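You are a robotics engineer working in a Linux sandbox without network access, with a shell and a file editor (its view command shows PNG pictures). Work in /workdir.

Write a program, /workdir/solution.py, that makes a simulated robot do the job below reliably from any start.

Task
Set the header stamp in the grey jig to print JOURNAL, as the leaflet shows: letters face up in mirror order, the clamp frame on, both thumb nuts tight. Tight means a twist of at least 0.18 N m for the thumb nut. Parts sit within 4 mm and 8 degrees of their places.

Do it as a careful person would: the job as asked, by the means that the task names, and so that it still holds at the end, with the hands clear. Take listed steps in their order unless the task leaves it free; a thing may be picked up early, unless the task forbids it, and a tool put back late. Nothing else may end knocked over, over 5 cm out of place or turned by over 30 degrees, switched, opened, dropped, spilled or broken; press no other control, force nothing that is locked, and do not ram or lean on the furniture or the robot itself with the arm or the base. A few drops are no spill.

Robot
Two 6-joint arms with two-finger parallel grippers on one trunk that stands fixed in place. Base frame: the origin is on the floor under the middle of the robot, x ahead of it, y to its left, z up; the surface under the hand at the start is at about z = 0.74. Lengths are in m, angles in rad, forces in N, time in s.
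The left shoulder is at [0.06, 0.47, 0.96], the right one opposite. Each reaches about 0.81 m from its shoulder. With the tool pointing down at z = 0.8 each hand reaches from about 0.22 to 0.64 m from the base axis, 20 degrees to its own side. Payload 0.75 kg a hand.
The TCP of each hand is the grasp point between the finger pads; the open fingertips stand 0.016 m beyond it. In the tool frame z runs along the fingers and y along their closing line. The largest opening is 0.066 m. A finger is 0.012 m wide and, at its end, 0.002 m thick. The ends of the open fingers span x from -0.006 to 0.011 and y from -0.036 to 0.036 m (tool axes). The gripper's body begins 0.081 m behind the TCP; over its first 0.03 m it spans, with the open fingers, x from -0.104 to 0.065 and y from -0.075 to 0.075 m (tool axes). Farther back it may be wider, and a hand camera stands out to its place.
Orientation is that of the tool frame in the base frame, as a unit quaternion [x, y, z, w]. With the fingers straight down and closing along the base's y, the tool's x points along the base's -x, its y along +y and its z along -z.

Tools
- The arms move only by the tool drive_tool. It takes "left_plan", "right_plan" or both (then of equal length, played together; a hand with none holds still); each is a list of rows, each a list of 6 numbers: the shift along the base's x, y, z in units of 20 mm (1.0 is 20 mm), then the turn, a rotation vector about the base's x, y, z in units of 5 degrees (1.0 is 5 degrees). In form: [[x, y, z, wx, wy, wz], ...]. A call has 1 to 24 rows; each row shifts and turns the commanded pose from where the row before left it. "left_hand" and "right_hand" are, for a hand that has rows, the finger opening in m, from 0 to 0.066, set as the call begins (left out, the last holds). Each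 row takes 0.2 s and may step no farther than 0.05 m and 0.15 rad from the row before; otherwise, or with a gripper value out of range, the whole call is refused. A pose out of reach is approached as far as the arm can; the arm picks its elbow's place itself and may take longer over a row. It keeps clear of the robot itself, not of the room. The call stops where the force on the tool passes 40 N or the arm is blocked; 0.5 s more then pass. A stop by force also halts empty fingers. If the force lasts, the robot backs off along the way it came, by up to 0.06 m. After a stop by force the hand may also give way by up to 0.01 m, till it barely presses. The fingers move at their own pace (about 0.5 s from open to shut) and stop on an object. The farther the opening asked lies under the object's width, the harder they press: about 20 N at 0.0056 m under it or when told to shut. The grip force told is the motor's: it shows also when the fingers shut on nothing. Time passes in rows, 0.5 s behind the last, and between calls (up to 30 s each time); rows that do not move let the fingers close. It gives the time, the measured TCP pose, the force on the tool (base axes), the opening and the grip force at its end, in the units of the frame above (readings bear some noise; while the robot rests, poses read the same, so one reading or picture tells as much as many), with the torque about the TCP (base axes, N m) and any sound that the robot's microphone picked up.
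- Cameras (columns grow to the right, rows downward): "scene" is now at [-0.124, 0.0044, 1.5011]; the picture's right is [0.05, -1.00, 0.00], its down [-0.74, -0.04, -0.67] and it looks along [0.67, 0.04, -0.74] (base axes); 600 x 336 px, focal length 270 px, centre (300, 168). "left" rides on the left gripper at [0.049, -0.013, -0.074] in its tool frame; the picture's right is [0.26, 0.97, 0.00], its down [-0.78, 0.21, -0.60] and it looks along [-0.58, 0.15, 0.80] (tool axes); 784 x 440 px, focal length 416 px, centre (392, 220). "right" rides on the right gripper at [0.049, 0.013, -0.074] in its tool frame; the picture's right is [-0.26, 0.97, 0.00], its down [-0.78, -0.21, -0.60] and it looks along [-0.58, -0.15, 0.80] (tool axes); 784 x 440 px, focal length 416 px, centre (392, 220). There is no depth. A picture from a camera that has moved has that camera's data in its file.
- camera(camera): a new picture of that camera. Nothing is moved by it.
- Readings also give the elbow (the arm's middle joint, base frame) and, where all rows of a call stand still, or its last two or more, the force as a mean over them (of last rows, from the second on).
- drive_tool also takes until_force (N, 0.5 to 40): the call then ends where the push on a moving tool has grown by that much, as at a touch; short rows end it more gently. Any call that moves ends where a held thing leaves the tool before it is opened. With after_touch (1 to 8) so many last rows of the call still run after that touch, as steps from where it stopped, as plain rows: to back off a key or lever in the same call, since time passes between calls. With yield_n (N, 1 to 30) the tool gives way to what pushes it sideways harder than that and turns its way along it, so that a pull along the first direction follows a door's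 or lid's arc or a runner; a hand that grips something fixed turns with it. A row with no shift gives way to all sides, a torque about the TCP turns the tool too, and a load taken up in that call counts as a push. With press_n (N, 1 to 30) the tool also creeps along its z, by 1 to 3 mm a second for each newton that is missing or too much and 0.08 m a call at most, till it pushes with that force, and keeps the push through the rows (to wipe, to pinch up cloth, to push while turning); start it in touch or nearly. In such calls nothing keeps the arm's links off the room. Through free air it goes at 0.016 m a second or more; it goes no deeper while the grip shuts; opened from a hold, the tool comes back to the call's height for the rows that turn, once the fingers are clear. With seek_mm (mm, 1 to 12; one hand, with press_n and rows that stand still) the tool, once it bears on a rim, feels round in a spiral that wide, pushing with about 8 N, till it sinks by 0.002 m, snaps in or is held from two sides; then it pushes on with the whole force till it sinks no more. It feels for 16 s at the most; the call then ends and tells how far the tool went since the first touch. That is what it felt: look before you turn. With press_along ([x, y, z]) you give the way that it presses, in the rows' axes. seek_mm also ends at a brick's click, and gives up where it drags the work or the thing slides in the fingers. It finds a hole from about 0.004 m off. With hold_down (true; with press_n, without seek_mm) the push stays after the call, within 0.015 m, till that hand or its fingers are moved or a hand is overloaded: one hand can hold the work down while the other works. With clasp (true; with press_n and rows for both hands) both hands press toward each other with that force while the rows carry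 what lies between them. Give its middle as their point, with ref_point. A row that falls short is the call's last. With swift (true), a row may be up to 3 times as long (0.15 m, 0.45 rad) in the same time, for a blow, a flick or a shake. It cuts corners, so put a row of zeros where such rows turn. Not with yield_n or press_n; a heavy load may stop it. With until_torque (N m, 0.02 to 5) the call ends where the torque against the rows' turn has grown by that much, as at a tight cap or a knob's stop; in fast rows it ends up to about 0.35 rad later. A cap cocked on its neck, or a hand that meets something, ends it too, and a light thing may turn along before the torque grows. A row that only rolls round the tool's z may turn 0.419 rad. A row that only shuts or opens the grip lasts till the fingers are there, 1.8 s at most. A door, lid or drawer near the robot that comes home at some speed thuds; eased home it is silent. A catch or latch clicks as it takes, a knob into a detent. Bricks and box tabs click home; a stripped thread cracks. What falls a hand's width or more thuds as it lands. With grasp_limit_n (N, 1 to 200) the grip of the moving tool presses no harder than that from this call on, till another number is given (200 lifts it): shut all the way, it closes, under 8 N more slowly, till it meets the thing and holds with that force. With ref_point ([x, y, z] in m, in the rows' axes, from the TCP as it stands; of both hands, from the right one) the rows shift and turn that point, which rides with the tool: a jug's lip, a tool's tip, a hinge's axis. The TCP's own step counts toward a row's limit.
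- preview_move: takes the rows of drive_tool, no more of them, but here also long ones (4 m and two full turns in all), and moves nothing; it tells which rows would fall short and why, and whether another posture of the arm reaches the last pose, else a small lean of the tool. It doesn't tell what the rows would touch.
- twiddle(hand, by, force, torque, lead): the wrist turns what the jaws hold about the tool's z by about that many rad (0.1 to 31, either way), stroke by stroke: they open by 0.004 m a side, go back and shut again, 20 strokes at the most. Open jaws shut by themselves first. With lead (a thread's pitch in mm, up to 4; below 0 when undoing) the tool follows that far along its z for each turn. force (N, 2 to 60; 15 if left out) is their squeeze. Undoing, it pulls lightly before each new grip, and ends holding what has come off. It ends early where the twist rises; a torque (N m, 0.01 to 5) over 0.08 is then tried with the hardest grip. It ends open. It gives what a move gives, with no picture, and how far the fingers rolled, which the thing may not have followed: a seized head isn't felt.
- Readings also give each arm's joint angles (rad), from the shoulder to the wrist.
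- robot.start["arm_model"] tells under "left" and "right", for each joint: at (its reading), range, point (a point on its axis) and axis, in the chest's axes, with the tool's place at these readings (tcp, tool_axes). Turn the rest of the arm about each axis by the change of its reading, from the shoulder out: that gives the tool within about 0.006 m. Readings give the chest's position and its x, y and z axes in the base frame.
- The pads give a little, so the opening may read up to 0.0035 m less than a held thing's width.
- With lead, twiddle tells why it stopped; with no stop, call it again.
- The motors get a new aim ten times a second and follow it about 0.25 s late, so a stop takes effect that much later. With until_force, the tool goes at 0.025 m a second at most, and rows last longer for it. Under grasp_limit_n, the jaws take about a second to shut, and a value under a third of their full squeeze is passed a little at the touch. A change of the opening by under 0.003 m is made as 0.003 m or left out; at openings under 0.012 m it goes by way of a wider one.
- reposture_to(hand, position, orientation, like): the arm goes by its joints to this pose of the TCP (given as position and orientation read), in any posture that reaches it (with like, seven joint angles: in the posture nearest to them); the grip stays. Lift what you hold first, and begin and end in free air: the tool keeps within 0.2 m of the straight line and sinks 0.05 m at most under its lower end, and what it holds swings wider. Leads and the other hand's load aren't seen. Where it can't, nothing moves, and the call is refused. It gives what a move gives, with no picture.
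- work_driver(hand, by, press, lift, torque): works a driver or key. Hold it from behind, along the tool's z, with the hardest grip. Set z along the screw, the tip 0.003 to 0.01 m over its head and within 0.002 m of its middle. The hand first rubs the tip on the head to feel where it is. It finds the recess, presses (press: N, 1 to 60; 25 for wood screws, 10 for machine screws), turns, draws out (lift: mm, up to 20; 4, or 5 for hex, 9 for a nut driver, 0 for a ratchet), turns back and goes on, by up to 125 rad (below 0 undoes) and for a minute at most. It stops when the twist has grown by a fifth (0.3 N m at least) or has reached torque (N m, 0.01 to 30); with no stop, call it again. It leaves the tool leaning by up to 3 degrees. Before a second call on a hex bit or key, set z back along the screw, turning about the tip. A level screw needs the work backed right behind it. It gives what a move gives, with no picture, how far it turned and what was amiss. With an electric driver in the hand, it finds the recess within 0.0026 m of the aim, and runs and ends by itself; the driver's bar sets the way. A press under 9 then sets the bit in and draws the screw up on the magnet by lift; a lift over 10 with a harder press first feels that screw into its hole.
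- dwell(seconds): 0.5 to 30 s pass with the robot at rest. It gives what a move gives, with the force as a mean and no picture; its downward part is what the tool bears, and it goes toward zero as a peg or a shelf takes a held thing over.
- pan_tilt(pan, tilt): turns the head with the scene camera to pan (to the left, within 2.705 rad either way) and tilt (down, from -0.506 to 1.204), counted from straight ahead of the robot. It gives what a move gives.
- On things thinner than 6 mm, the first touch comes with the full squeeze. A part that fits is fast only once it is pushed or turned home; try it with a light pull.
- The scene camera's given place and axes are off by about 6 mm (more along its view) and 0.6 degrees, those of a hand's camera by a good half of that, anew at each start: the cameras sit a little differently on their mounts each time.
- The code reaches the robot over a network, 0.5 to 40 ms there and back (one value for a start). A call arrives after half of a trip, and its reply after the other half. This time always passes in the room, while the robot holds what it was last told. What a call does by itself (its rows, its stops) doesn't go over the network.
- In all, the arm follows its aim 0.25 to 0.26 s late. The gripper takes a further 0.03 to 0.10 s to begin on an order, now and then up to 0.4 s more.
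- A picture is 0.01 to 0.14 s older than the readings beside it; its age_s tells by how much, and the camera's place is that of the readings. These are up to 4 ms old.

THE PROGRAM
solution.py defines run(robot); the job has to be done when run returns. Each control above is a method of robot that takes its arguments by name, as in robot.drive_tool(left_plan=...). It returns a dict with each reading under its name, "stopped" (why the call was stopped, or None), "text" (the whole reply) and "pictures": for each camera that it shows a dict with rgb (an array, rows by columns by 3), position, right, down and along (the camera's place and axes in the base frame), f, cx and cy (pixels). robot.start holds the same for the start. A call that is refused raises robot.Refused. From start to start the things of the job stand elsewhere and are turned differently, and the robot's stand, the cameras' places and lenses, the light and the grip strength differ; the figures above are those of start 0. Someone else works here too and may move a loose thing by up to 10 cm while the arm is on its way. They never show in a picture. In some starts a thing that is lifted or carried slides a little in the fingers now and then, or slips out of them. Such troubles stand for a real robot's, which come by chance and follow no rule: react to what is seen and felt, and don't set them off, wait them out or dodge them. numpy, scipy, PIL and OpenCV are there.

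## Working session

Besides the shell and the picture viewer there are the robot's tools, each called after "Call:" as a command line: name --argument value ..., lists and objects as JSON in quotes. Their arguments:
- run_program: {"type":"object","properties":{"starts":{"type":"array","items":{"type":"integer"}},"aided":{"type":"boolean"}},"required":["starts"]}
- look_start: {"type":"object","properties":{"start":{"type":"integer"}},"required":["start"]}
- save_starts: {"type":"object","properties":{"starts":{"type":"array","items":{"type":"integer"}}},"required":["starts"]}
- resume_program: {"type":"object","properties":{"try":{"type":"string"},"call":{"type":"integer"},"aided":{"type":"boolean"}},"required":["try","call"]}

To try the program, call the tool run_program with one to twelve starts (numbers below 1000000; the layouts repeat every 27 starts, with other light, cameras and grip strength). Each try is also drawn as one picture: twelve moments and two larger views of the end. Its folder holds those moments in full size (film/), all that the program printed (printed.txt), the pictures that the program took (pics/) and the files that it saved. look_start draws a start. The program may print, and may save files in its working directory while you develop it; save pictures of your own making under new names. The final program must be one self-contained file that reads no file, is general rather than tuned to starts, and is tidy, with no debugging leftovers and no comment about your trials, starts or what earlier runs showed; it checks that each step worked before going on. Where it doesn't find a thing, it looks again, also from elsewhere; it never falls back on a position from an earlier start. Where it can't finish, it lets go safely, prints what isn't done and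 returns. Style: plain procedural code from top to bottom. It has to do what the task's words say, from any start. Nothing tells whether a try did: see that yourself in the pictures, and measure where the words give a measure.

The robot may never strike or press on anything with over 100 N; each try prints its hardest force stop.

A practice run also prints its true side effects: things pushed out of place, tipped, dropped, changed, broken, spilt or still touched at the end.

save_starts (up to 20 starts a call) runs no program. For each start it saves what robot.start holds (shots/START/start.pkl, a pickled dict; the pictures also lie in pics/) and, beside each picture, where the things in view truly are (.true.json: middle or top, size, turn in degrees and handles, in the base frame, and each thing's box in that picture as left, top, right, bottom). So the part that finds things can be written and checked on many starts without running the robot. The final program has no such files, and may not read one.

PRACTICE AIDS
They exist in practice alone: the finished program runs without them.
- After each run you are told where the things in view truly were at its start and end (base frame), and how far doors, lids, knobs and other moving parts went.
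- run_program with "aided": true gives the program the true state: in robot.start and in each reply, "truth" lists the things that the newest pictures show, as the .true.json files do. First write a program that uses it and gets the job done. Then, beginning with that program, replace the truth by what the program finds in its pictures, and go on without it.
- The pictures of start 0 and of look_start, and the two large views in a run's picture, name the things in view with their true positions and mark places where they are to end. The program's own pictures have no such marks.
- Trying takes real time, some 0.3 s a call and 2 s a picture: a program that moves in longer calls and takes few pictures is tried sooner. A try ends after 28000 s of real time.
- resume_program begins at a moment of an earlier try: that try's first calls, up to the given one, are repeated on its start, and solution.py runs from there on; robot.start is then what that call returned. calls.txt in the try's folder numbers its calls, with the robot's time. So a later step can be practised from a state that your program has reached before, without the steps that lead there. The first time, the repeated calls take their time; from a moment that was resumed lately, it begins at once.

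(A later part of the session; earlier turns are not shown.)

```bash
cd /workdir && cat dev/vis.py && cat dev/hooks.py && cat dev/x9.py && ls runs/052_start1147 | head -100 && grep -n "" runs/052_start1147/log.txt | sed -n '/19[0-9]/,$p' | tail -70 | cut -c1-220
```

```text
import json,pickle,sys,time,glob
def loadpic(f):
    d=json.load(open(f[:-4]+'.json'));d['rgb']=cv2.imread(f)[:,:,::-1];return d
def camof(d): return pose(np.array(d['position'])*1000,Rotation.from_matrix(np.array([d['right'],d['down'],d['along']]).T).as_matrix())
def draw(view,items,sc=1,crop=None,others=()):
    im=cv2.resize(np.ascontiguousarray(view.rgb[:,:,::-1]).astype(np.uint8),None,fx=sc,fy=sc,interpolation=cv2.INTER_CUBIC)
    cs,_=cv2.findContours((~view.free).astype(np.uint8),cv2.RETR_LIST,cv2.CHAIN_APPROX_SIMPLE);cv2.polylines(im,[c*sc for c in cs],True,(255,0,255),1)
    for k,(sh,T) in enumerate(items):
        P,_=seen_edges(view,sh,T,[i for j,i in enumerate(items) if j!=k])
        for u in (project(view,carry(T,P))+.5)*sc-.5: cv2.circle(im,tuple(int(x) for x in np.round(u*16)),14,[(0,255,0),(255,255,0),(0,255,255)][k%3],-1,cv2.LINE_AA,4)
    if crop is not None: im=im[crop[1]*sc:crop[3]*sc,crop[0]*sc:crop[2]*sc]
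    return im
def sheet(ims,cols,out):
    h=max(i.shape[0] for i in ims);w=max(i.shape[1] for i in ims);M=np.zeros((-(-len(ims)//cols)*h,cols*w,3),np.uint8)
    for k,i in enumerate(ims): M[k//cols*h:k//cols*h+i.shape[0],k%cols*w:k%cols*w+i.shape[1]]=i
    cv2.imwrite(out,M)
np.set_printoptions(precision=2,suppress=True,linewidth=200)
def fmt(s): return np.round(np.r_[s[:3],np.degrees(s[3:])],2)
def load_world(f):
    s=pickle.load(open(f,'rb'));w=Bag(parts=new_parts(),**{k:s[k] for k in ('stamp','sights','arms','doubt')},rests=[(REST,T) for T in s['rests']],mirages=[])
    w.bare=np.unpackbits(s['bare'])[:GROUND[...,0].size].reshape(GROUND.shape[:2])>0
    for n,d in s['parts'].items(): vars(w.parts[n]).update(d)
    return w
def mkview(v):
    view=new_view(dict(rgb=v.rgb,f=v.f,cx=v.centre[0]+.5,cy=v.centre[1]+.5),v.cam);view.free=finger_mask(view,v.tool,v.gap);return view


# ======== dev hooks
import pickle, time, traceback, base64
DEV = Bag(log=open('log.txt', 'w'), calls=0, t=0, truth=[], n=0, world=None, views=[], t0=time.time())
np.set_printoptions(precision=2, suppress=True, linewidth=200)
def say(*a): print(f'[{DEV.calls} {DEV.t:.0f}s]', *a, file=DEV.log, flush=True)
def fmt(s): return ' '.join(f'{v:.1f}' for v in np.r_[s[:3], np.degrees(s[3:])])
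def pp(T): return 'None' if T is None else fmt(between(np.eye(4), T))
class Proxy:
    def __init__(s, r): s.r = r; s.start = r.start; s.Refused = r.Refused
    def __getattr__(s, k):
        def f(**kw):
            r = getattr(s.r, k)(**kw); DEV.calls += 1; DEV.t = r.get('t', DEV.t); DEV.last = r
            if r.get('truth'): DEV.truth = r['truth']
            extra = [l for l in r['text'].split('\n') if not l.startswith(('t:', 'left_', 'right_', 'chest', 'head', 'left joints', 'right joints', 'stops so far')) and l.strip()]
            if k != 'camera' and (extra or r['stopped']): say('   !', k, r['stopped'], ' | '.join(extra)[:420])
            return r
        return f
def true_miss(T, shape):
    name, z = ('thumb nut', 6.5) if shape is NUT else ('clamp frame', 4) if shape is FRAME else ('header stamp block', 0) if shape is STAMP else ('letter block', 16.5)
    c = carry(T, z * Z); L = [t for t in DEV.truth if t['name'] == name]
    if not L: return ''
    t = min(L, key=lambda t: norm(np.array(t['centre']) * 1000 - c))
    return f"| truth-est {np.round(np.array(t['centre']) * 1000 - c, 1)} yaw {(t['yaw'] + 90 - yaw_of(T) + 90) % 180 - 90:.1f} tilt {t.get('tilt')}"
def snap(view, items, tag, sc=1):
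    im = cv2.resize(np.ascontiguousarray(view.rgb[:, :, ::-1]).clip(0, 255).astype(np.uint8), None, fx=sc, fy=sc, interpolation=cv2.INTER_CUBIC)
    for k, (sh, T) in enumerate(items):
        P, _ = seen_edges(view, sh, T, [i for j, i in enumerate(items) if j != k])
        for u in (project(view, carry(T, P)) + .5) * sc - .5: cv2.circle(im, tuple(int(x) for x in np.round(u * 16)), 9, [(0, 255, 0), (255, 255, 0), (0, 255, 255)][k % 3], -1, cv2.LINE_AA, 4)
    cv2.putText(im, f'{DEV.calls} {tag}', (3, 14), 0, .5, (0, 255, 255), 1); cv2.imwrite(f'd{DEV.calls:03d}_{tag}.jpg', im)
def wrap(name, after=None, before=None):
    if name not in globals(): return
    f = globals()[name]
    def g(*a, **k):
        if before: before(*a, **k)
        r = f(*a, **k)
        if after: after(r, *a, **k)
        return r
    globals()[name] = g
DEV.fits = []
def _loc(r, *a, **k): DEV.fit = r; DEV.fits = DEV.fits[-60:] + [r]
wrap('locate', _loc); wrap('fit_edges', _loc)
def fs(): return f'score {DEV.fit.score:.2f} alike {getattr(DEV.fit, "alike", 0):.2f} n {DEV.fit.count}'
def _bs(w, arm, v): DEV.fit = None; DEV.sp = w.stamp.pose
def _ss(r, w, arm, v):
    if DEV.fit: say('  stamp', arm.name, r, fs(), 'seen-model', fmt(between(DEV.sp, DEV.fit.pose)), 'rest', fmt(between(w.stamp.pose, true_camera(arm, arm.q) @ w.sights[-1].pose)) if r else '')
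wrap('sight_stamp', _ss, _bs)
def _lk(v, w, arm): DEV.views.append(Bag(call=DEV.calls, rgb=v.rgb.clip(0, 255).astype(np.uint8), cam=v.cam, f=v.f, centre=v.centre, tool=tool_of(arm), gap=arm.gap, arm=arm.name, truth=DEV.truth))
wrap('look', _lk)
def _br(w, v, p, *a, **k): DEV.was = p.pose
def _rf(r, w, v, p, *a, **k):
    if r: DEV.fit = next(f for f in DEV.fits if f.pose is p.pose)
    say('  refind', p.name, r, fs(), 'moved', fmt(between(DEV.was, DEV.fit.pose)), true_miss(DEV.fit.pose, p.shape)); snap(v, [(p.shape, DEV.fit.pose)] + standing(w, p), 'refind')
wrap('refind', _rf, _br)
def _bg(arm, v): DEV.was = tool_of(arm) @ arm.grip; DEV.fits = []
def _mg(r, arm, v):
    w = DEV.world
    DEV.fit = min(DEV.fits, key=lambda f: norm(between(f.pose, tool_of(arm) @ arm.grip))) if r else max(DEV.fits, key=lambda f: f.score)
    say('  grip', r, fs(), 'moved', fmt(between(DEV.was, DEV.fit.pose)), f'gap {arm.gap:.1f}', true_miss(DEV.fit.pose, arm.load.shape)); snap(v, [(arm.load.shape, DEV.fit.pose)] + standing(w), 'grip')
wrap('measure_grip', _mg, _bg)
def _bn(w, v, *a): DEV.known = {n: p.pose for n, p in w.parts.items()}
def _nt(r, w, v, *a):
    for n, p in w.parts.items():
        if p.pose is not DEV.known[n]: say('  noticed', n, 'FALLEN' * bool(p.fallen), pp(p.pose), f'lean {lean_of(p.pose):.0f}', true_miss(p.pose, p.shape)); p.last is not None and snap(v, [(p.shape, p.pose)], 'notice')
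wrap('notice', _nt, _bn)
def _pl(r, w, x, *a): say(' plan', x.name, 'NONE' if not np.isfinite(r.cost) else f'{r.arm.name} cost {r.cost:.1f} final {r.final} w {r.width} tool in part {np.round(inv(r.grip)[:3, 3], 1)} z {np.round(inv(r.grip)[:3, 2], 2)} x {np.round(inv(r.grip)[:3, 0], 1)} to {pp(r.place)} lean {lean_of(r.place):.0f}')
wrap('plan_pick', _pl); wrap('plan_place', _pl)
wrap('learn_miss', lambda r, arm, T, g: g < .89 and say('      miss', fmt(between(T, tool_of(arm))), f'elbow {arm.q[2] - BENT:.2f}'))
wrap('line_up', lambda r, w, arm, grip, goal, *a, **k: say('   line_up', r, fmt(between(goal, tool_of(arm) @ grip)), f'z {goal[2, 3] - TABLE:.1f}'))
wrap('sink', lambda r, w, arm, grip, goal: say('   sink', fmt(between(goal, tool_of(arm) @ grip)), 'in stamp', pp(inv(w.stamp.pose) @ tool_of(arm) @ grip)))
wrap('travel', lambda r, w, arm, T, *a, **k: say('    travel', arm.name, r, np.round(T[:3, 3]), 'miss', fmt(between(T, tool_of(arm))), f'gap {arm.gap:.1f}'))
wrap('set_fingers', lambda r, w, arm, g: say('   fingers', g, f'-> {arm.gap:.1f} force', DEV.last[arm.name + '_grasp_force']))
wrap('seated', lambda r, w, p: say(' SEATED', p.name, r, fmt(between(goal_of(w, p), p.pose)), 'in stamp', pp(inv(w.stamp.pose) @ p.pose)))
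wrap('roll', lambda r, w, arm, a, **k: a > 0 and say(f'   roll {a:.2f}', r, f'q5 {arm.q[5]:.2f} twist {arm.twist:.2f} gap {arm.gap:.1f} pads', np.round(carry(inv(w.stamp.pose) @ tool_of(arm), PAD * Z), 1)))
wrap('swing', lambda r, w, arm, T, sh: say('   swing', len(sh), np.round(sh[-1 if len(sh) < 5 else 0], 1), 'in stamp', pp(inv(w.stamp.pose) @ tool_of(arm) @ arm.grip)))
wrap('row_stands', lambda r, w: say('ROW', r)); wrap('read_label', lambda r, w, p: say(' LABEL', p.name, p.unread, pp(p.pose)))
wrap('twist_tight', lambda r, *a: say(f' TWIST {r:.2f}'))
wrap('tighten', lambda r, w, p: say('TIGHT', p.name, r, p.pose is not None and (pp(inv(w.stamp.pose) @ p.pose), true_miss(p.pose, NUT)), [t['yaw'] for t in DEV.truth if t['name'] == 'thumb nut']), lambda w, p: _fp(w, p))
wrap('bend_elbow', lambda r, w, a: say('   BEND', a.name, a.q))
wrap('scan', lambda r, v, sh, *a: say(' scan', [pp(T) for T in r]))
wrap('frame_by_signs', lambda r, w, vs: say('  by signs', pp(r), true_miss(r, FRAME)))
wrap('find_fallen_frame', lambda r, w: say(' FALLEN FRAME', r, r and (pp(w.parts['frame'].pose), lean_of(w.parts['frame'].pose), true_miss(w.parts['frame'].pose, FRAME))))
wrap('find_stamp', lambda r, w: say('STAMP', r, pp(w.stamp.pose), [a.errors * np.r_[[1e3] * 6, [1] * 6, [1e3] * 3] for a in w.arms]))
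def _state(w):
    return dict(stamp=w.stamp, sights=w.sights, arms=w.arms, doubt=w.doubt, bare=np.packbits(w.bare), rests=[T for _, T in w.rests],
                parts={n: {k: v for k, v in vars(p).items() if k not in ('shape', 'tools', 'widths', 'efforts', 'turns', 'fuss')} for n, p in w.parts.items()})
def _fp(w, p):
    say('PART', p.name, f'real {time.time() - DEV.t0:.0f}s cpu {time.process_time():.0f}s'); DEV.world = w
    if all(a.load is None for a in w.arms): pickle.dump(_state(w), open(f'state_{DEV.calls}.pkl', 'wb'))
wrap('bring_nearer', None, _fp)
def restore(robot, blob):
    s = pickle.loads(base64.b64decode(blob)); w = Bag(robot=robot, parts=new_parts(), stamp=s['stamp'], sights=s['sights'], arms=s['arms'], doubt=s['doubt'], rests=[(REST, T) for T in s['rests']], mirages=[], yaws=cycle((20, 60, -20, 90, 40)), frame_aims=cycle(FRAME_AIMS))
    w.bare = np.unpackbits(s['bare'])[:GROUND[..., 0].size].reshape(GROUND.shape[:2]) > 0
    take_readings(w, robot.start)
    for a in w.arms: a.miss = getattr(a, 'miss', np.zeros(6)); a.tints = getattr(a, 'tints', [])
    for n, d in s['parts'].items():
        vars(w.parts[n]).update(d)
        if n in WORD and w.parts[n].fallen: w.parts[n].shape = BLANKS[n]
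    return w
_run = run
def run(robot):
    try:
        if 'STATE' in globals():
            DEV.calls = CALL; w = restore(Proxy(robot), STATE)
            experiment(w)
        else: _run(Proxy(robot))
    except Exception:
        say(traceback.format_exc()); print(traceback.format_exc()[-600:])
    say('END', f'real {time.time() - DEV.t0:.0f}s cpu {time.process_time():.0f}s')
    pickle.dump(DEV.views, open('views.pkl', 'wb'))
def experiment(w):
    assemble(w); stand_clear(w); print('left:', [p.name for p in w.parts.values() if not p.done])
calls.txt
d038_refind.jpg
d051_refind.jpg
d056_grip.jpg
d066_refind.jpg
d069_refind.jpg
d074_grip.jpg
d086_refind.jpg
d088_refind.jpg
d093_grip.jpg
d104_refind.jpg
d106_refind.jpg
d111_grip.jpg
d121_refind.jpg
d124_refind.jpg
d129_grip.jpg
d141_refind.jpg
d143_refind.jpg
d148_grip.jpg
d157_refind.jpg
d159_refind.jpg
d164_grip.jpg
d172_refind.jpg
d174_refind.jpg
d176_refind.jpg
d181_grip.jpg
d183_grip.jpg
d189_refind.jpg
d191_refind.jpg
d193_refind.jpg
d198_grip.jpg
d301_refind.jpg
d303_refind.jpg
d306_refind.jpg
d308_refind.jpg
d311_refind.jpg
d313_refind.jpg
d373_refind.jpg
d375_refind.jpg
d378_refind.jpg
d380_refind.jpg
d383_refind.jpg
d385_refind.jpg
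film
film.png
log.txt
pics
printed.txt
solution.py
state_104.pkl
state_121.pkl
state_141.pkl
state_157.pkl
state_174.pkl
state_191.pkl
state_213.pkl
state_226.pkl
state_239.pkl
state_252.pkl
state_261.pkl
state_270.pkl
state_283.pkl
state_322.pkl
state_335.pkl
state_348.pkl
state_355.pkl
state_398.pkl
state_48.pkl
state_66.pkl
state_86.pkl
views.pkl
553:[354 1084s]     travel left True [410. 109. 960.] miss -0.4 -1.1 0.3 0.2 0.3 -0.0 gap 66.0
554:[355 1084s]   stamp left False score 0.45 alike 0.00 n 475 seen-model 0.4 0.0 -0.8 0.4 0.1 0.1 rest 
555:[355 1084s]   by signs 451.4 16.2 779.3 1.3 65.2 2.1 | truth-est [10.   2.8  1. ] yaw -2.4 tilt 0
556:[355 1084s]  FALLEN FRAME True ('458.6 21.2 779.8 -0.7 -66.6 0.5', np.float64(66.59734576251716), '| truth-est [10.1 -2.2  0.6] yaw -0.6 tilt 0')
557:[355 1084s]  SEATED frame False -10.4 -0.2 1.8 -0.5 -66.6 0.3 in stamp -10.4 -0.1 39.8 -0.9 -66.6 0.3
558:[355 1084s] PART frame real 1745s cpu 534s
559:[355 1084s]  plan frame NONE
560:[356 1095s]     travel left True [300. 400. 980.] miss 0.3 -0.8 1.9 -0.2 -0.5 -0.2 gap 66.0
561:[358 1096s]   by signs 437.9 27.1 801.8 60.7 22.6 126.7 | truth-est [ 24.   -8.  -22.3] yaw 42.0 tilt 0
562:[359 1102s]     travel left True [357.  56. 984.] miss -0.1 1.7 -1.1 0.1 0.3 0.1 gap 66.0
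563:[360 1102s]   stamp left True score 0.55 alike 0.00 n 409 seen-model 0.4 0.0 -0.3 0.4 -0.7 0.2 rest 0.0 -0.0 -0.0 0.2 -0.2 0.1
564:[360 1102s]   by signs 447.1 15.4 788.8 -72.5 13.7 -148.2 | truth-est [14.7  3.8 -9.2] yaw -16.2 tilt 0
565:[361 1112s]     travel left True [409. 112. 961.] miss -0.7 -1.4 -0.3 0.1 0.1 0.1 gap 66.0
566:[362 1112s]   stamp left False score 0.47 alike 0.00 n 479 seen-model -0.0 0.1 0.1 0.4 0.7 0.1 rest 
567:[362 1112s]   by signs 451.4 14.3 779.6 2.0 64.4 3.2 | truth-est [10.   4.7  0.7] yaw -3.6 tilt 0
568:[363 1123s]     travel left True [362. -10. 958.] miss -0.5 1.0 -2.4 0.4 0.2 -0.2 gap 66.0
569:[364 1123s]   stamp left False score 0.55 alike 0.00 n 407 seen-model 1.3 -0.6 -1.7 -0.1 -0.6 -0.1 rest 
570:[364 1123s]   by signs 453.8 24.0 774.2 -3.7 74.1 -7.1 | truth-est [ 7.3 -4.9  6.8] yaw 8.3 tilt 0
571:[365 1136s]     travel left True [457. 129. 945.] miss 1.8 -0.3 1.6 -0.3 0.1 0.2 gap 66.0
572:[366 1136s]   stamp left False score 0.42 alike 0.00 n 487 seen-model 0.3 -0.3 0.4 -0.1 0.6 -0.0 rest 
573:[366 1136s]   by signs 454.3 22.4 773.4 -2.0 74.0 -4.1 | truth-est [ 6.8 -3.3  7.5] yaw 4.8 tilt 0
574:[367 1148s]     travel left True [386.  90. 950.] miss -0.7 -0.0 -0.4 -0.1 -0.2 -0.1 gap 66.0
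575:[368 1148s]   stamp left False score 0.53 alike 0.00 n 473 seen-model 0.7 0.1 0.4 0.2 -0.8 0.1 rest 
576:[368 1148s]   by signs 454.4 22.5 773.3 -1.5 75.1 -3.3 | truth-est [ 6.7 -3.5  7.7] yaw 3.8 tilt 0
577:[368 1148s]  FALLEN FRAME False False
578:[369 1160s]     travel left True [300. 400. 980.] miss -0.7 -0.6 2.0 -0.2 -0.2 0.1 gap 66.0
579:[371 1161s]  scan ['414.0 121.4 748.0 0.0 0.0 85.0', '526.0 -28.6 748.0 0.0 0.0 -48.0', '568.0 81.4 748.0 0.0 0.0 71.0']
580:[372 1171s]     travel left True [342. 124. 914.] miss 0.8 -0.4 0.0 0.0 -0.2 0.1 gap 66.0
581:[373 1171s]   stamp left False score 0.56 alike 0.00 n 277 seen-model 0.0 -0.0 0.5 0.4 -0.0 0.2 rest 
582:[373 1171s]   refind frame False score 0.18 alike 0.22 n 251 moved -6.0 1.5 3.2 -0.1 -0.2 -0.4 | truth-est [  57.  -103.9   26.8] yaw -84.6 tilt 0
583:[374 1174s]     travel left True [360. 170. 914.] miss 0.2 0.4 -0.9 0.1 0.2 0.1 gap 66.0
584:[375 1174s]   stamp left True score 0.61 alike 0.00 n 434 seen-model 0.9 -0.1 -1.0 -0.3 -0.6 -0.1 rest 0.4 0.2 -0.5 -0.0 -0.3 -0.0
585:[375 1174s]   refind frame False score 0.15 alike 0.28 n 324 moved -2.5 4.3 6.8 -0.1 -0.4 -4.6 | truth-est [  53.6 -106.7   23.2] yaw -80.4 tilt 0
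586:[376 1179s]     travel left True [300. 400. 980.] miss -0.4 -0.1 1.5 -0.1 -0.2 -0.3 gap 66.0
587:[377 1183s]     travel right True [433. -53. 900.] miss 0.3 -1.2 -3.0 -0.5 0.3 0.0 gap 66.0
588:[378 1183s]   stamp right False score 0.51 alike 0.00 n 388 seen-model 0.6 -0.5 -0.8 0.2 -1.0 0.1 rest 
589:[378 1183s]   refind frame False score 0.28 alike 0.38 n 305 moved 11.6 10.2 1.5 -0.4 0.3 0.1 | truth-est [-72.7  37.4  28.5] yaw 47.9 tilt 0
590:[379 1187s]     travel right True [451. -98. 896.] miss 0.7 -0.1 1.1 0.4 0.1 0.1 gap 66.0
591:[380 1187s]   stamp right False score 0.47 alike 0.00 n 260 seen-model 0.3 -0.3 -1.4 -0.0 0.9 -0.0 rest 
592:[380 1187s]   refind frame False score 0.19 alike 0.10 n 321 moved 13.0 19.6 11.6 0.3 -0.2 -5.5 | truth-est [-74.   28.   18.4] yaw 53.5 tilt 0
593:[381 1191s]     travel right True [ 300. -400.  980.] miss -0.9 1.8 1.6 0.1 -0.4 0.2 gap 66.0
594:[382 1194s]     travel left True [474. 106. 901.] miss -1.1 0.4 -2.4 0.5 0.6 -0.2 gap 66.0
595:[383 1194s]   stamp left False score 0.43 alike 0.00 n 368 seen-model -0.3 0.0 0.8 0.3 0.8 -0.1 rest 
596:[383 1194s]   refind frame False score 0.20 alike 0.07 n 286 moved -18.4 23.6 -7.6 0.0 0.2 0.7 | truth-est [-84.7 -86.   37.6] yaw -71.7 tilt 0
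597:[384 1198s]     travel left True [492. 130. 905.] miss 0.3 0.6 -1.7 0.1 0.2 0.2 gap 66.0
598:[385 1198s]   stamp left False score 0.42 alike 0.00 n 217 seen-model -0.2 0.4 1.4 0.2 0.6 -0.2 rest 
599:[385 1198s]   refind frame False score 0.17 alike 0.08 n 290 moved -14.1 19.4 -5.6 0.1 0.4 4.5 | truth-est [-89.  -81.8  35.6] yaw -75.5 tilt 0
600:[386 1203s]     travel left True [300. 400. 980.] miss 1.4 -0.8 3.8 -0.3 -0.9 -0.1 gap 66.0
601:[388 1204s]   by signs 436.3 11.8 803.5 -58.8 24.5 -123.7 | truth-est [ 25.6   7.2 -24. ] yaw -45.5 tilt 0
602:[389 1211s]     travel left True [356.  40. 986.] miss -0.6 0.5 -4.1 0.5 0.7 0.2 gap 66.0
603:[390 1211s]   stamp left True score 0.61 alike 0.00 n 377 seen-model 0.7 0.2 -0.3 0.0 -0.7 0.0 rest 0.5 0.2 -0.2 0.0 -0.3 0.0
604:[390 1211s]   by signs 449.8 2.4 784.2 -69.8 18.0 -145.1 | truth-est [12.1 16.8 -4.6] yaw -20.0 tilt 0
605:[391 1221s]     travel left True [412.  99. 957.] miss 0.6 -0.7 3.0 -0.6 -0.3 0.0 gap 66.0
606:[392 1221s]   stamp left False score 0.43 alike 0.00 n 471 seen-model 0.2 -0.7 -0.9 -0.1 0.0 -0.0 rest 
607:[392 1221s]   by signs 451.3 11.2 780.3 3.0 64.1 4.3 | truth-est [10.1  7.8 -0.1] yaw -4.8 tilt 0
608:[393 1232s]     travel left True [352.   5. 955.] miss -1.3 -0.3 0.3 0.1 0.0 -0.0 gap 66.0
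609:[394 1232s]   stamp left True score 0.61 alike 0.00 n 335 seen-model 1.0 1.4 -1.4 0.1 -0.3 0.2 rest 0.4 -0.2 -0.4 0.0 -0.2 0.1
610:[394 1232s]   by signs 454.9 25.8 773.4 -3.0 71.9 -6.1 | truth-est [ 6.3 -6.7  7.3] yaw 7.1 tilt 0
611:[395 1244s]     travel left True [458. 131. 945.] miss 0.1 0.3 -1.0 0.2 -0.0 -0.1 gap 66.0
612:[396 1244s]   stamp left False score 0.43 alike 0.00 n 488 seen-model 0.2 0.0 0.3 0.0 0.5 -0.0 rest 
613:[396 1244s]   by signs 453.2 20.7 776.1 -1.6 72.0 -2.8 | truth-est [ 8.  -1.6  4.6] yaw 3.2 tilt 0
614:[397 1255s]     travel left True [385.  89. 953.] miss 1.7 0.4 0.6 -0.2 0.0 0.1 gap 66.0
615:[398 1255s]   stamp left False score 0.52 alike 0.00 n 472 seen-model 0.5 -0.2 0.2 0.2 -0.8 0.1 rest 
616:[398 1255s]   by signs 453.1 20.1 776.3 -0.7 73.1 -1.8 | truth-est [ 8.1 -1.   4.5] yaw 2.0 tilt 0
617:[398 1255s]  FALLEN FRAME True ('452.7 21.0 776.4 -0.8 67.5 -0.6', np.float64(67.46805529737927), '| truth-est [ 8.6 -2.   4.1] yaw 0.7 tilt 0')
618:[398 1255s]  SEATED frame False -16.4 -0.4 -1.6 -0.9 67.5 -0.9 in stamp -16.4 -0.3 36.4 -0.6 67.5 -0.9
619:[398 1255s] PART frame real 2000s cpu 635s
620:[398 1255s]  plan frame NONE
621:[399 1266s]     travel left True [300. 400. 980.] miss 0.1 -0.3 1.7 -0.1 -0.3 -0.1 gap 66.0
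622:[399 1266s] END real 2009s cpu 636s
```

```bash
cd /workdir && cat src/c_vision.py && cat src/e_plan.py
```

```text
# ---------------------------------------------------------------- fitting shapes to pictures

def project(view, points):
    c = carry(inv(view.cam), points)
    return view.f * c[..., :2] / np.maximum(c[..., 2:], 1.0) + view.centre


def rays(view, pixels):
    pixels = np.asarray(pixels, float)
    return np.concatenate([(pixels - view.centre) / view.f, np.ones(pixels.shape[:-1] + (1,))], -1) @ view.cam[:3, :3].T


def on_level(view, pixels, z):
    d = rays(view, pixels)
    return view.cam[:3, 3] + d * ((z - view.cam[2, 3]) / np.minimum(d[..., 2], -1e-3))[..., None]


def sample(image, pixels):
    pixels = pixels.astype(np.float32)
    flat = pixels.reshape(len(pixels), -1, 2)
    out = cv2.remap(image, flat, None, cv2.INTER_LINEAR, borderMode=cv2.BORDER_REPLICATE)
    return out.reshape(pixels.shape[:-1] + image.shape[2:])


def in_view(view, pixels):
    u, v = np.round(pixels).astype(int).reshape(-1, 2).T
    h, w = view.free.shape
    ok = (u >= 2) & (u < w - 2) & (v >= 2) & (v < h - 2)
    ok[ok] = view.free[v[ok], u[ok]]
    return ok.reshape(pixels.shape[:-1])


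def cast(shape, T, eye, directions):
    """Where rays from the eye first meet a shape (inf where they miss), and its colour there."""
    o = carry(inv(T), eye)
    d = directions @ T[:3, :3]
    d = np.where(np.abs(d) < 1e-9, 1e-9, d)
    depth, colour = np.full(len(d), np.inf), np.zeros((len(d), 3))
    for low, high, radius, (top, side) in shape.solids:
        a, b = (low - o) / d, (high - o) / d
        near, far = np.minimum(a, b), np.maximum(a, b)
        if radius:
            e = o[:2] - (low + high)[:2] / 2
            aa, bb = (d[:, :2] ** 2).sum(1), d[:, :2] @ e
            square = bb ** 2 - aa * (e @ e - radius ** 2)
            root = np.sqrt(np.abs(square)) * np.sign(square)
            near[:, :2], far[:, :2] = ((-bb - root) / aa)[:, None], ((-bb + root) / aa)[:, None]
        enter = near.max(1)
        hit = (enter < far.min(1)) & (enter > 0) & (enter < depth)
        depth[hit] = enter[hit]
        colour[hit] = np.where((near[hit, 2] >= enter[hit])[:, None], top, side)
    for z, ink, paint in shape.prints:
        reach = (z - o[2]) / d[:, 2]
        cell = np.round((o[:2] + d[:, :2] * np.clip(reach, -1e4, 1e4)[:, None]) * INK + len(ink) / 2).astype(int)
        hit = (reach > 0) & (reach < depth) & ((cell >= 0) & (cell < len(ink))).all(1)
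        hit[hit] = ink[cell[hit, 1], cell[hit, 0]] > 0
        depth[hit], colour[hit] = reach[hit], paint
    return depth, colour


def seen_edges(view, shape, T, others=()):
    """The points on a shape's edges that the view can show, with their tangents, in the shape's axes."""
    eye = view.cam[:3, 3]
    shown = ((carry(inv(T), eye) - shape.points) * shape.facing).sum(1) >= 0
    points, tangents = [shape.points[shown]], [shape.tangents[shown]]
    for low, high, radius, _ in shape.solids:
        if radius:
            middle = (low + high) / 2
            e = (carry(inv(T), eye) - middle)[:2]
            for side in (-1, 1):
                a = np.arctan2(e[1], e[0]) + side * np.arccos(min(1.0, radius / (norm(e) + 1e-9)))
                z = np.arange(low[2] + 1, high[2] - 0.9, 1.5)
                points.append(np.outer(z, Z) + [middle[0] + radius * np.cos(a), middle[1] + radius * np.sin(a), 0])
                tangents.append(np.tile(Z, (len(z), 1)))
    points, tangents = np.vstack(points), np.vstack(tangents)
    world = carry(T, points)
    ok = in_view(view, project(view, world)) & (carry(inv(view.cam), world)[:, 2] > 25)
    points, tangents, d = points[ok], tangents[ok], world[ok] - eye
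    ok = np.ones(len(d), bool)
    for other, place in [(shape, T), *others]:
        ok &= cast(other, place, eye, d)[0] > 1 - 0.6 / norm(d)
    return points[ok], tangents[ok]


def edge_steps(view, T, points, tangents):
    """Pixels and normals of edge points, and how a step of the pose moves each along its normal."""
    world = carry(T, points)
    pixels = project(view, world)
    along = project(view, world + 0.2 * tangents @ T[:3, :3].T) - pixels
    along /= norm(along)[:, None] + 1e-9
    normals = np.c_[-along[:, 1], along[:, 0]]
    c = carry(inv(view.cam), world)
    slope = np.c_[normals, -(normals * c[:, :2]).sum(1) / c[:, 2]] * view.f / c[:, 2:] @ view.cam[:3, :3].T
    return pixels, normals, np.c_[slope, np.cross(world - T[:3, 3], slope)]


def nearest_edges(view, pixels, normals, reach):
    """For each point the offset to the likeliest picture edge along its normal, and that edge's weight."""
    offsets = np.arange(-np.ceil(reach) - 1, np.ceil(reach) + 1.1, 0.5)
    line = pixels[:, None] + offsets[None, :, None] * normals[:, None]
    across = np.c_[-normals[:, 1], normals[:, 0]][:, None]
    profile = sum(sample(view.tone, line + k * across) for k in (-1.5, 0, 1.5)) / 3
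    rise = norm(profile[:, 2:] - profile[:, :-2])
    offsets, inner = offsets[2:-2], rise[:, 1:-1]
    peak = (inner >= rise[:, :-2]) & (inner > rise[:, 2:]) & in_view(view, line[:, 2:-2])
    worth = peak * inner / (inner + 8 * view.grain) * np.exp(-0.5 * (offsets / (0.7 * reach)) ** 2)
    k, n = worth.argmax(1), np.arange(len(pixels))
    a, b, c = rise[n, k], rise[n, k + 1], rise[n, k + 2]
    found = offsets[k] + 0.25 * np.clip((a - c) / np.minimum(a - 2 * b + c, -1e-6), -1, 1)
    return found, np.where(worth[n, k] > 0, b ** 2 / (b ** 2 + (2.5 * view.grain) ** 2), 0)


def fit_edges(view, shape, T, guess, doubt, others=(), reaches=(5, 4, 3, 2.5, 2, 1.5, 1.5)):
    """Refines pose T so that the shape's edges lie on the picture's. guess and doubt are its prior."""
    prior = np.linalg.inv(doubt)
    fit = Bag(pose=T, score=0.0, count=0, known=np.zeros((6, 6)))
    for n, reach in enumerate(reaches):
        if n % 3 == 0:
            points, tangents = seen_edges(view, shape, fit.pose, others)
            if len(points) < 12:
                return Bag(pose=T, score=0.0, count=0, known=np.zeros((6, 6)))
        pixels, normals, J = edge_steps(view, fit.pose, points, tangents)
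        offset, strength = nearest_edges(view, pixels, normals, reach)
        step = np.zeros(6)
        for _ in range(4):
            rest = offset - J @ step
            w = strength / (1 + (rest / (0.4 * reach)) ** 2) ** 2 / (1 + reach ** 2 / 2)
            fit.known = J.T * w @ J
            step = np.linalg.solve(fit.known + prior, J.T @ (w * offset) - prior @ between(guess, fit.pose))
        fit.pose = moved(fit.pose, step)
        fit.score, fit.count = float(np.mean(strength * np.exp(-0.5 * (rest / 0.8) ** 2))), len(points)
    return fit


def painted(view, shape, T, others, ground):
    """Points spread over a shape's picture and a border round it, with the colours expected there."""
    outline = project(view, carry(T, shape.points))
    low, high = outline.min(0), outline.max(0)
    border = 0.12 * (high - low).min() + 3
    low, high = np.maximum(low - border, 0), np.minimum(high + border, view.free.shape[::-1])
    if (high - low).min() < 6:
        return np.zeros((0, 3)), np.zeros((0, 3))
    pixels = low + np.random.default_rng(0).random((2500, 2)) * (high - low)
    pixels = pixels[in_view(view, pixels)]
    eye, d = view.cam[:3, 3], rays(view, pixels)
    depth, colour = cast(shape, T, eye, d)
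    on = np.isfinite(depth)
    if on.sum() < 20:
        return np.zeros((0, 3)), np.zeros((0, 3))
    apart, nearest = cKDTree(pixels[on]).query(pixels)
    depth, colour[~on] = depth[on][nearest], ground if ground is not None else 0
    keep = on | ((apart < border) & (ground is not None))
    behind = np.full(len(d), np.inf)
    for other, place in others:
        reach, paint = cast(other, place, eye, d)
        keep &= ~on | (reach > depth)
        colour[~on & (reach < behind)] = paint[~on & (reach < behind)]
        behind = np.minimum(behind, reach)
    return carry(inv(T), eye + d * depth[:, None])[keep][:450], colour[keep][:450]


def channels(rgb):
    """Lightness, redness and yellowness on a logarithmic scale."""
    mix = np.array([[0.15, 1, 0.3], [0.25, -1, 0.7], [0.05, 0, -1]], np.float32)
    return np.log(np.asarray(rgb, np.float32) + 14) @ mix


def likeness(view, image, points, colours, poses):
    """How well the picture shows these colours at these points, for each pose (1 at best)."""
    pixels = project(view, np.einsum("hij,nj->hni", poses[:, :3, :3], points) + poses[:, None, :3, 3])
    w = in_view(view, pixels)[..., None].astype(np.float32)
    seen, wanted, n = sample(image, pixels), channels(colours)[None], w.sum(1, keepdims=True) + 1e-3
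    seen, wanted = w * (seen - (w * seen).sum(1, keepdims=True) / n), w * (wanted - (w * wanted).sum(1, keepdims=True) / n)
    size = np.sqrt((seen ** 2).sum((1, 2)) * (wanted ** 2).sum((1, 2))) + 1e-3
    return (seen * wanted).sum((1, 2)) / size * np.sqrt(w.mean((1, 2)))


def match_colours(view, shape, guess, doubt, others, ground):
    """Searches round the guess for the pose at which the shape's colours match the picture best."""
    rng = np.random.default_rng(1)
    prior, middle, width = np.linalg.inv(doubt), np.zeros(6), 1.5 * doubt
    for n, (count, blur) in enumerate(((900, 2), (350, 2), (250, 1), (200, 1), (200, 0), (200, 0))):
        if n % 2 == 0:
            points, colours = painted(view, shape, moved(guess, middle), others, ground)
            if len(points) < 40:
                return guess
        steps = middle + rng.standard_normal((count, 6)) @ np.linalg.cholesky(width).T
        poses = np.tile(guess, (count, 1, 1))
        poses[:, :3, 3] += steps[:, :3]
        poses[:, :3, :3] = Rotation.from_rotvec(steps[:, 3:]).as_matrix() @ guess[:3, :3]
        worth = likeness(view, view.colours[blur], points, colours, poses) - 0.002 * (steps @ prior * steps).sum(1)
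        best = steps[np.argsort(-worth)[:20]]
        weights = np.linspace(1, 0.2, 20) ** 2
        middle, width = np.average(best, 0, weights), 1.2 * np.cov(best.T, aweights=weights) + 0.03 * width
    return moved(guess, middle)


def locate(view, shape, guess, doubt, others=(), ground=WOOD, search=True):
    """The pose of a shape in a view, with how well its edges (score) and colours (alike) agree."""
    starts = [guess] + ([match_colours(view, shape, guess, doubt, others, ground)] if search else [])
    fits = [fit_edges(view, shape, T, guess, doubt, others) for T in starts]
    for fit in fits:
        points, colours = painted(view, shape, fit.pose, others, ground)
        fit.alike = float(likeness(view, view.colours[0], points, colours, fit.pose[None])[0]) if len(points) >= 40 else 0.0
    return max(fits, key=lambda fit: fit.score + fit.alike)


def finger_mask(view, tool, gap):
    """True where the fingers leave the view free."""
    hidden = np.zeros(view.rgb.shape[:2], np.uint8)
    for side in (-1, 1):
        for part in FINGER_PARTS:
            corners = project(view, carry(tool, (part + [0, gap / 2, 0]) * [1, side, 1]))
            cv2.fillConvexPoly(hidden, cv2.convexHull(np.round(np.clip(corners, -4000, 4000)).astype(np.int32)), 1)
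    return cv2.dilate(hidden, np.ones((7, 7), np.uint8)) == 0


def new_view(picture, cam, tint=LIT_WOOD):
    """tint: the colour that this camera gives the table. By it, the camera's colour cast is taken out."""
    rgb = np.asarray(picture["rgb"], np.float32) * np.float32(LIT_WOOD) / np.float32(tint)
    view = Bag(rgb=rgb, cam=cam, f=picture["f"], centre=np.array([picture["cx"], picture["cy"]]) - 0.5)
    view.tone = cv2.GaussianBlur(np.sqrt(rgb + 8), (0, 0), 0.7)
    view.grain = max(0.035, float(np.median(norm(np.diff(view.tone[::3], axis=1)))))
    view.colours = [cv2.GaussianBlur(channels(rgb), (0, 0), blur) for blur in (1.0, 2.0, 4.0)]
    view.free = np.ones(rgb.shape[:2], bool)
    return view


# ---------------------------------------------------------------- choosing grips

CORNER, CELLS, COARSE = np.array([150.0, -640.0]), (700, 1280), 4
LIMITS = np.array([[-2.6, -1.2, BENT + 0.33, -2.9, 0.25, -2.95], [2.6, 1.205, 2.6, 2.9, 2.12, 2.95]])
EASE, DREAD = np.array([0.3, 0.08, 0.45, 0.3, 0.3, 0.4]), np.array([3, 3, 5, 3, 3, 3])
OPENING, PAD = 15.0, 11.0
DETOUR, SETBACK = 7.0, 1.5  # costs of a stop on the way, and of each earlier go at the goal with the same arm
TRUNK = (205.0, 845.0)  # its front and its top


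def finger_points(rises):
    """Points round a finger, and for each how much of the spare opening it takes."""
    rows = [(x, y, 16 - d, spare) for d in rises for x in (-6 - 0.2 * d, 0, 6 + 0.33 * d)
            for y, spare in ((-1, 0), (0, 0.5), (0, 1), (2 + 0.31 * d, 1))]
    return np.array(rows, float)


TIPS, KNUCKLES = finger_points((0, 4, 8, 12, 16, 22)), finger_points((34, 48, 62, 76))
PALM = np.array([[x, y, -81] for x in np.linspace(-104, 65, 11) for y in np.linspace(-75, 75, 9)
                 if abs(y) < 76 + min(0, x + 70, 40 - x) * 0.8] + [[65, y, -61] for y in (-30, -10, 10, 30)], float)


def grip_at(point, closing, tilt, roll=0):
    """The tool's pose with its pads on a point: closing line turned from y, rolled off the level, tool tilted about it."""
    R = turn(Z, closing) @ turn(X, roll) @ turn(Y, tilt) @ DOWN
    return pose(np.array(point, float) - PAD * R[:, 2], R)


def over_tips(tilt):
    return 5 * np.cos(np.radians(tilt)) + 6 * abs(np.sin(np.radians(tilt)))


def new_part(name, shape, grips, symmetry, fuss):
    """grips: (tool pose, width held, effort); fuss: the lean of the tool, in degrees, that begins to matter at the stamp."""
    tools, widths, efforts = map(np.array, zip(*grips))
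    turns = np.array([pose(R=turn(Z, 360 * k / symmetry)) for k in range(symmetry)])
    return Bag(name=name, shape=shape, tools=tools, widths=widths, efforts=efforts, turns=turns, fuss=fuss,
               pose=None, last=None, goal=None, done=False, fallen=False, unread=False, waits=False, tries=0, goes=[])


def new_parts():
    parts, tilts = {}, range(-180, 180, 5)
    for letter in WORD:
        grips = [(grip_at((0, y, 25), closing, tilt), 20, (y / 4) ** 2)
                 for closing in (-90, 90) for tilt in range(-115, 116, 5) for y in (-7, -4, -2, 0, 1, 2, 3, 4, 5, 7)]
        grips += [(grip_at((x, 0, z), closing, tilt), WIDTH[letter], 2 + (x / 5) ** 2)
                  for closing in (0, 180) for tilt in tilts for x in (-5, 0, 5) for z in (12, 24)]
        parts[letter] = new_part(letter, LETTERS[letter], grips, 1, 16)
    grips = [(grip_at((0, y, 1.5 + over_tips(tilt)), 90, tilt), 40, (y / 18) ** 2)
             for tilt in range(-42, 43, 3) for y in range(-80, 81, 10)]
    grips += [(grip_at((np.sign(tilt), side * 81.9, 1.5 + over_tips(tilt)), 0, tilt), 48.2, 4)
              for tilt in range(-36, 37, 3) for side in SIDES]
    parts["frame"] = new_part("frame", FRAME, grips, 2, 20)
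    grips = [(grip_at((0, 0, 4 + over_tips(tilt)), 0, tilt), NUT_WIDTH, 0) for tilt in [*range(-52, 53, 2), -1, 1]]
    grips += [(grip_at((0, 0, 8.5 if tilt < 125 else 11.5 - over_tips(180 - tilt)), 0, side * tilt), NUT_WIDTH, 0)
              for tilt in range(56, 181, 2) for side in SIDES]
    grips.append((grip_at((0, 0, 6.5), 0, 0, 90), 13, 6))
    for name in ("first nut", "second nut"):
        parts[name] = new_part(name, NUT, grips, 36, 16)
    return parts


def cells(points):
    return np.clip((points[..., :2] - CORNER).astype(int), 0, np.array(CELLS) - 1)


def standing(world, but=None):
    """The shapes and poses of all that is known to stand on the table."""
    return [(STAMP, world.stamp.pose)] + [(p.shape, p.pose) for p in world.parts.values() if p.pose is not None and p is not but]


def height_maps(world, part):
    """Heights over the table of all but one part, the robot's trunk included, grown sideways by 1, 4, 7 and 16 mm."""
    covered = cv2.resize((~world.bare).astype(np.uint8), CELLS[::-1], interpolation=cv2.INTER_NEAREST)
    heights = (11.0 * covered - 7 * cv2.erode(covered, np.ones((29, 29), np.uint8))).astype(np.float32)
    for shape, T in standing(world, part) + world.rests:
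        for low, high, radius, _ in shape.solids:
            square = [(x, y) for x in (low[0], high[0]) for y in (low[1], high[1])]
            outline = (low + high)[:2] / 2 + radius * ROUND if radius else square
            top = high[2] + 2 * (shape is not NUT and bool(shape.prints))
            corners = carry(T, [(*xy, z) for xy in outline for z in (low[2], top)])
            inside = np.zeros(CELLS, np.uint8)
            cv2.fillConvexPoly(inside, cv2.convexHull(cells(corners)[:, ::-1].astype(np.int32)), 1)
            heights[inside > 0] = np.maximum(heights[inside > 0], corners[:, 2].max() - TABLE)
    heights[:int(TRUNK[0] - CORNER[0])] = TRUNK[1] - TABLE
    back = max(world.stamp.pose[0, 3] + 200, 0 if part.pose is None else part.pose[0, 3] + 45)
    heights = np.maximum(heights, 4 * (CORNER[0] + np.arange(CELLS[0], dtype=np.float32)[:, None] - np.float32(back)))
    return [cv2.dilate(heights, cv2.getStructuringElement(cv2.MORPH_ELLIPSE, (2 * r + 1,) * 2)) for r in (1, 4, 7, 16)]


def strain(arm, tools):
    """How near tool poses bring the arm to its limits; inf beyond them."""
    q = read_joints(arm, tools)
    room = np.minimum(q - LIMITS[0], LIMITS[1] - q)
    return np.where(room.min(-1) > 0, np.maximum(0, 1 - room / EASE) ** 2 @ DREAD, np.inf)


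def clearance(heights, tools, points):
    placed = points @ tools[:, :3, :3].transpose(0, 2, 1) + tools[:, None, :3, 3]
    i = cells(placed)
    return (placed[..., 2] - TABLE - heights[i[..., 0], i[..., 1]]).min(1)


def both_fingers(points, widths):
    one = points[:, :3] + (widths[:, None] + OPENING * points[:, 3])[..., None] / 2 * Y
    return np.concatenate([one, one * [1, -1, 1]], 1)


def slant(tools):
    return np.degrees(np.arccos(np.clip(-tools[..., 2, 2], -1, 1)))


def grip_costs(arm, part, place, tools, widths, maps):
    """For each symmetry of a part at a place and each grip: how awkward it is; inf where the hand can't be there."""
    tools = place @ part.turns[:, None] @ tools
    costs, ok = np.full(tools.shape[:2], np.inf), slant(tools) < 53
    costs[ok] = np.maximum(strain(arm, tools[ok]), strain(arm, pose(28 * Z) @ tools[ok])) + (slant(tools[ok]) / 28) ** 2
    ok = np.isfinite(costs)
    if ok.any():
        tools, widths = tools[ok], np.broadcast_to(widths, ok.shape)[ok]
        tips = both_fingers(TIPS, widths)
        body = np.concatenate([both_fingers(KNUCKLES, widths), np.broadcast_to(PALM, (len(tools), *PALM.shape))], 1)
        free = (clearance(maps[0], tools, tips) > 0.2) & (clearance(maps[2], tools, body) > 3)
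        tight = 1.0 * (clearance(maps[1], tools, tips) < 0.2) + np.clip((16 - clearance(maps[3], tools, body)) / 6, 0, 3)
        costs[ok] += np.where(free, tight, np.inf)
    return costs


def free_spots(part, maps, yaws):
    """Poses on the bare table, with room all round, where a part can be put down to be taken anew."""
    room = cv2.distanceTransform((maps[0] < 1).astype(np.uint8), cv2.DIST_L2, 5)
    x, y = np.meshgrid(np.arange(290.0, 470, 15), np.arange(-260.0, 261, 15))
    points, spots = np.c_[x.ravel(), y.ravel(), np.full(x.size, TABLE)], []
    axis = np.outer(np.linspace(-1, 1, 7), Y) * max(0, part.shape.points[:, 1].max() - 20)
    for yaw in yaws:
        i = cells(points[:, None] + axis @ turn(Z, yaw).T)
        least = room[i[..., 0], i[..., 1]].min(1)
        worth = np.where(least > 34, np.minimum(least, 65) - norm(points[:, :2] - [370, 0]) / 8, -np.inf)
        for _ in range(3):
            best = worth.argmax()
            if np.isfinite(worth[best]):
                spots.append(pose(points[best], turn(Z, yaw)))
            worth[norm(points - points[best]) < 70] = -np.inf
    return spots


def lying(part, spot, R):
    """The pose of a part that is turned by R and touches the table at a spot."""
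    points = part.shape.points @ R.T
    return spot @ pose(-np.r_[(points.min(0) + points.max(0))[:2] / 2, points[:, 2].min()], R)


def stopovers(world, part, maps, endings):
    """Poses at which to let a part go on the table, each with the cost of going on from there.

    A fallen part may be let go a little aslant, to tip upright, or lying, to be turned further with the next grip."""
    upright = [np.eye(3)] + [turn(axis, 13 * side) for axis in (X, Y) for side in SIDES if part.fallen]
    ways = [(upright, endings, 360 // len(part.turns))]
    if part.fallen:
        sides = [(X, 90), (X, 180)] if part.shape is NUT else [(X, 90), (X, -90), (Y, 100), (Y, -100), (X, 180)]
        for axis, angle in sides:
            quarters = round(abs(angle) / 90)
            left = slant(part.tools) - 90 * (quarters - 1)
            raising = np.where(left < 56, 30 * quarters + (left / 28) ** 2 + part.efforts, np.inf)
            ways.append(([turn(axis, angle)], [raising, raising], 360 if abs(angle) < 180 else 360 // len(part.turns)))
    for turns, later, yaws in ways:
        for spot in free_spots(part, maps, range(0, yaws, 30)):
            place = lying(part, spot, turns[0])
            onward = min((grip_costs(arm, part, place, part.tools[ok], part.widths[ok], maps) + costs[ok]).min(initial=np.inf)
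                         for arm, costs in zip(world.arms, later) for ok in [np.isfinite(costs)])
            for R in turns if np.isfinite(onward) else ():
                yield lying(part, spot, R), onward + DETOUR


def cheapest_way(world, part, maps, tools, widths, beginnings, held, direct):
    """The best of these grips and where to take the part with it: to its goal, or first to a free spot.

    A grip that is yet to be taken needs room to spare at the goal, so that it still does once it is held."""
    aside = 2.5 * (part.name in WORD)
    strict, lenient = [(0, 0, 1), (0, 1.6 * aside, 5)], [(0, aside, 3.5)]

    def at_goal(arm, tools, widths, shifts):
        costs = np.max([grip_costs(arm, part, part.goal @ pose(shift), tools, widths, maps) for shift in shifts], 0)
        return costs + (slant(tools) / part.fuss) ** 2 + SETBACK * part.goes.count(arm.name)

    def consider(best, arm, place, costs, final):
        total = beginnings[arm.name].min(0) + costs.min(0)
        k = total.argmin()
        if total[k] >= best.cost:
            return best
        return Bag(cost=total[k], arm=arm, width=widths[k], final=final, place=place @ part.turns[costs[:, k].argmin()],
                   grip=inv(part.turns[beginnings[arm.name][:, k].argmin()] @ tools[k]))

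    best, arms = Bag(cost=np.inf), [arm for arm in world.arms if np.isfinite(beginnings[arm.name]).any()]
    for arm in arms if direct and not (part.fallen or part.waits) else ():
        best = consider(best, arm, part.goal, at_goal(arm, tools, widths, lenient if held else strict), True)
    if best.cost > DETOUR and arms:
        anyhow = np.where(slant(part.tools) < 30, 0 if part.fallen else 25, np.inf)
        endings = [np.minimum(at_goal(arm, part.tools, part.widths, strict).min(0), anyhow) + part.efforts for arm in world.arms]
        for spot, onward in stopovers(world, part, maps, endings):
            for arm in arms if onward < best.cost else ():
                costs = grip_costs(arm, part, moved(spot, (3.5 if held else 1) * Z), tools, widths, maps)
                best = consider(best, arm, spot, costs + onward, False)
    return best


def plan_pick(world, part):
    """Where no grip is quite free, the fingers may come to rest on what lies beside the part."""
    maps, sunk = height_maps(world, part), TABLE - carry(part.pose, part.shape.points)[:, 2].min()
    place = moved(part.pose, max(0.0, sunk) * Z)
    for give in (0, 4, 9):
        lower = [np.maximum(heights - give, 0) for heights in maps]
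        picks = {arm.name: grip_costs(arm, part, place, part.tools, part.widths, lower) + part.efforts for arm in world.arms}
        ok = np.isfinite(np.vstack(list(picks.values()))).any(0)
        picks = {name: costs[:, ok] for name, costs in picks.items()}
        plan = cheapest_way(world, part, maps, part.tools[ok], part.widths[ok], picks, False, True)
        if np.isfinite(plan.cost):
            break
    return plan


def plan_place(world, arm, direct):
    holds = {other.name: np.full((1, 1), 0 if other is arm else np.inf) for other in world.arms}
    maps = height_maps(world, arm.load)
    return cheapest_way(world, arm.load, maps, inv(arm.grip)[None], np.array([arm.width]), holds, True, direct)
```

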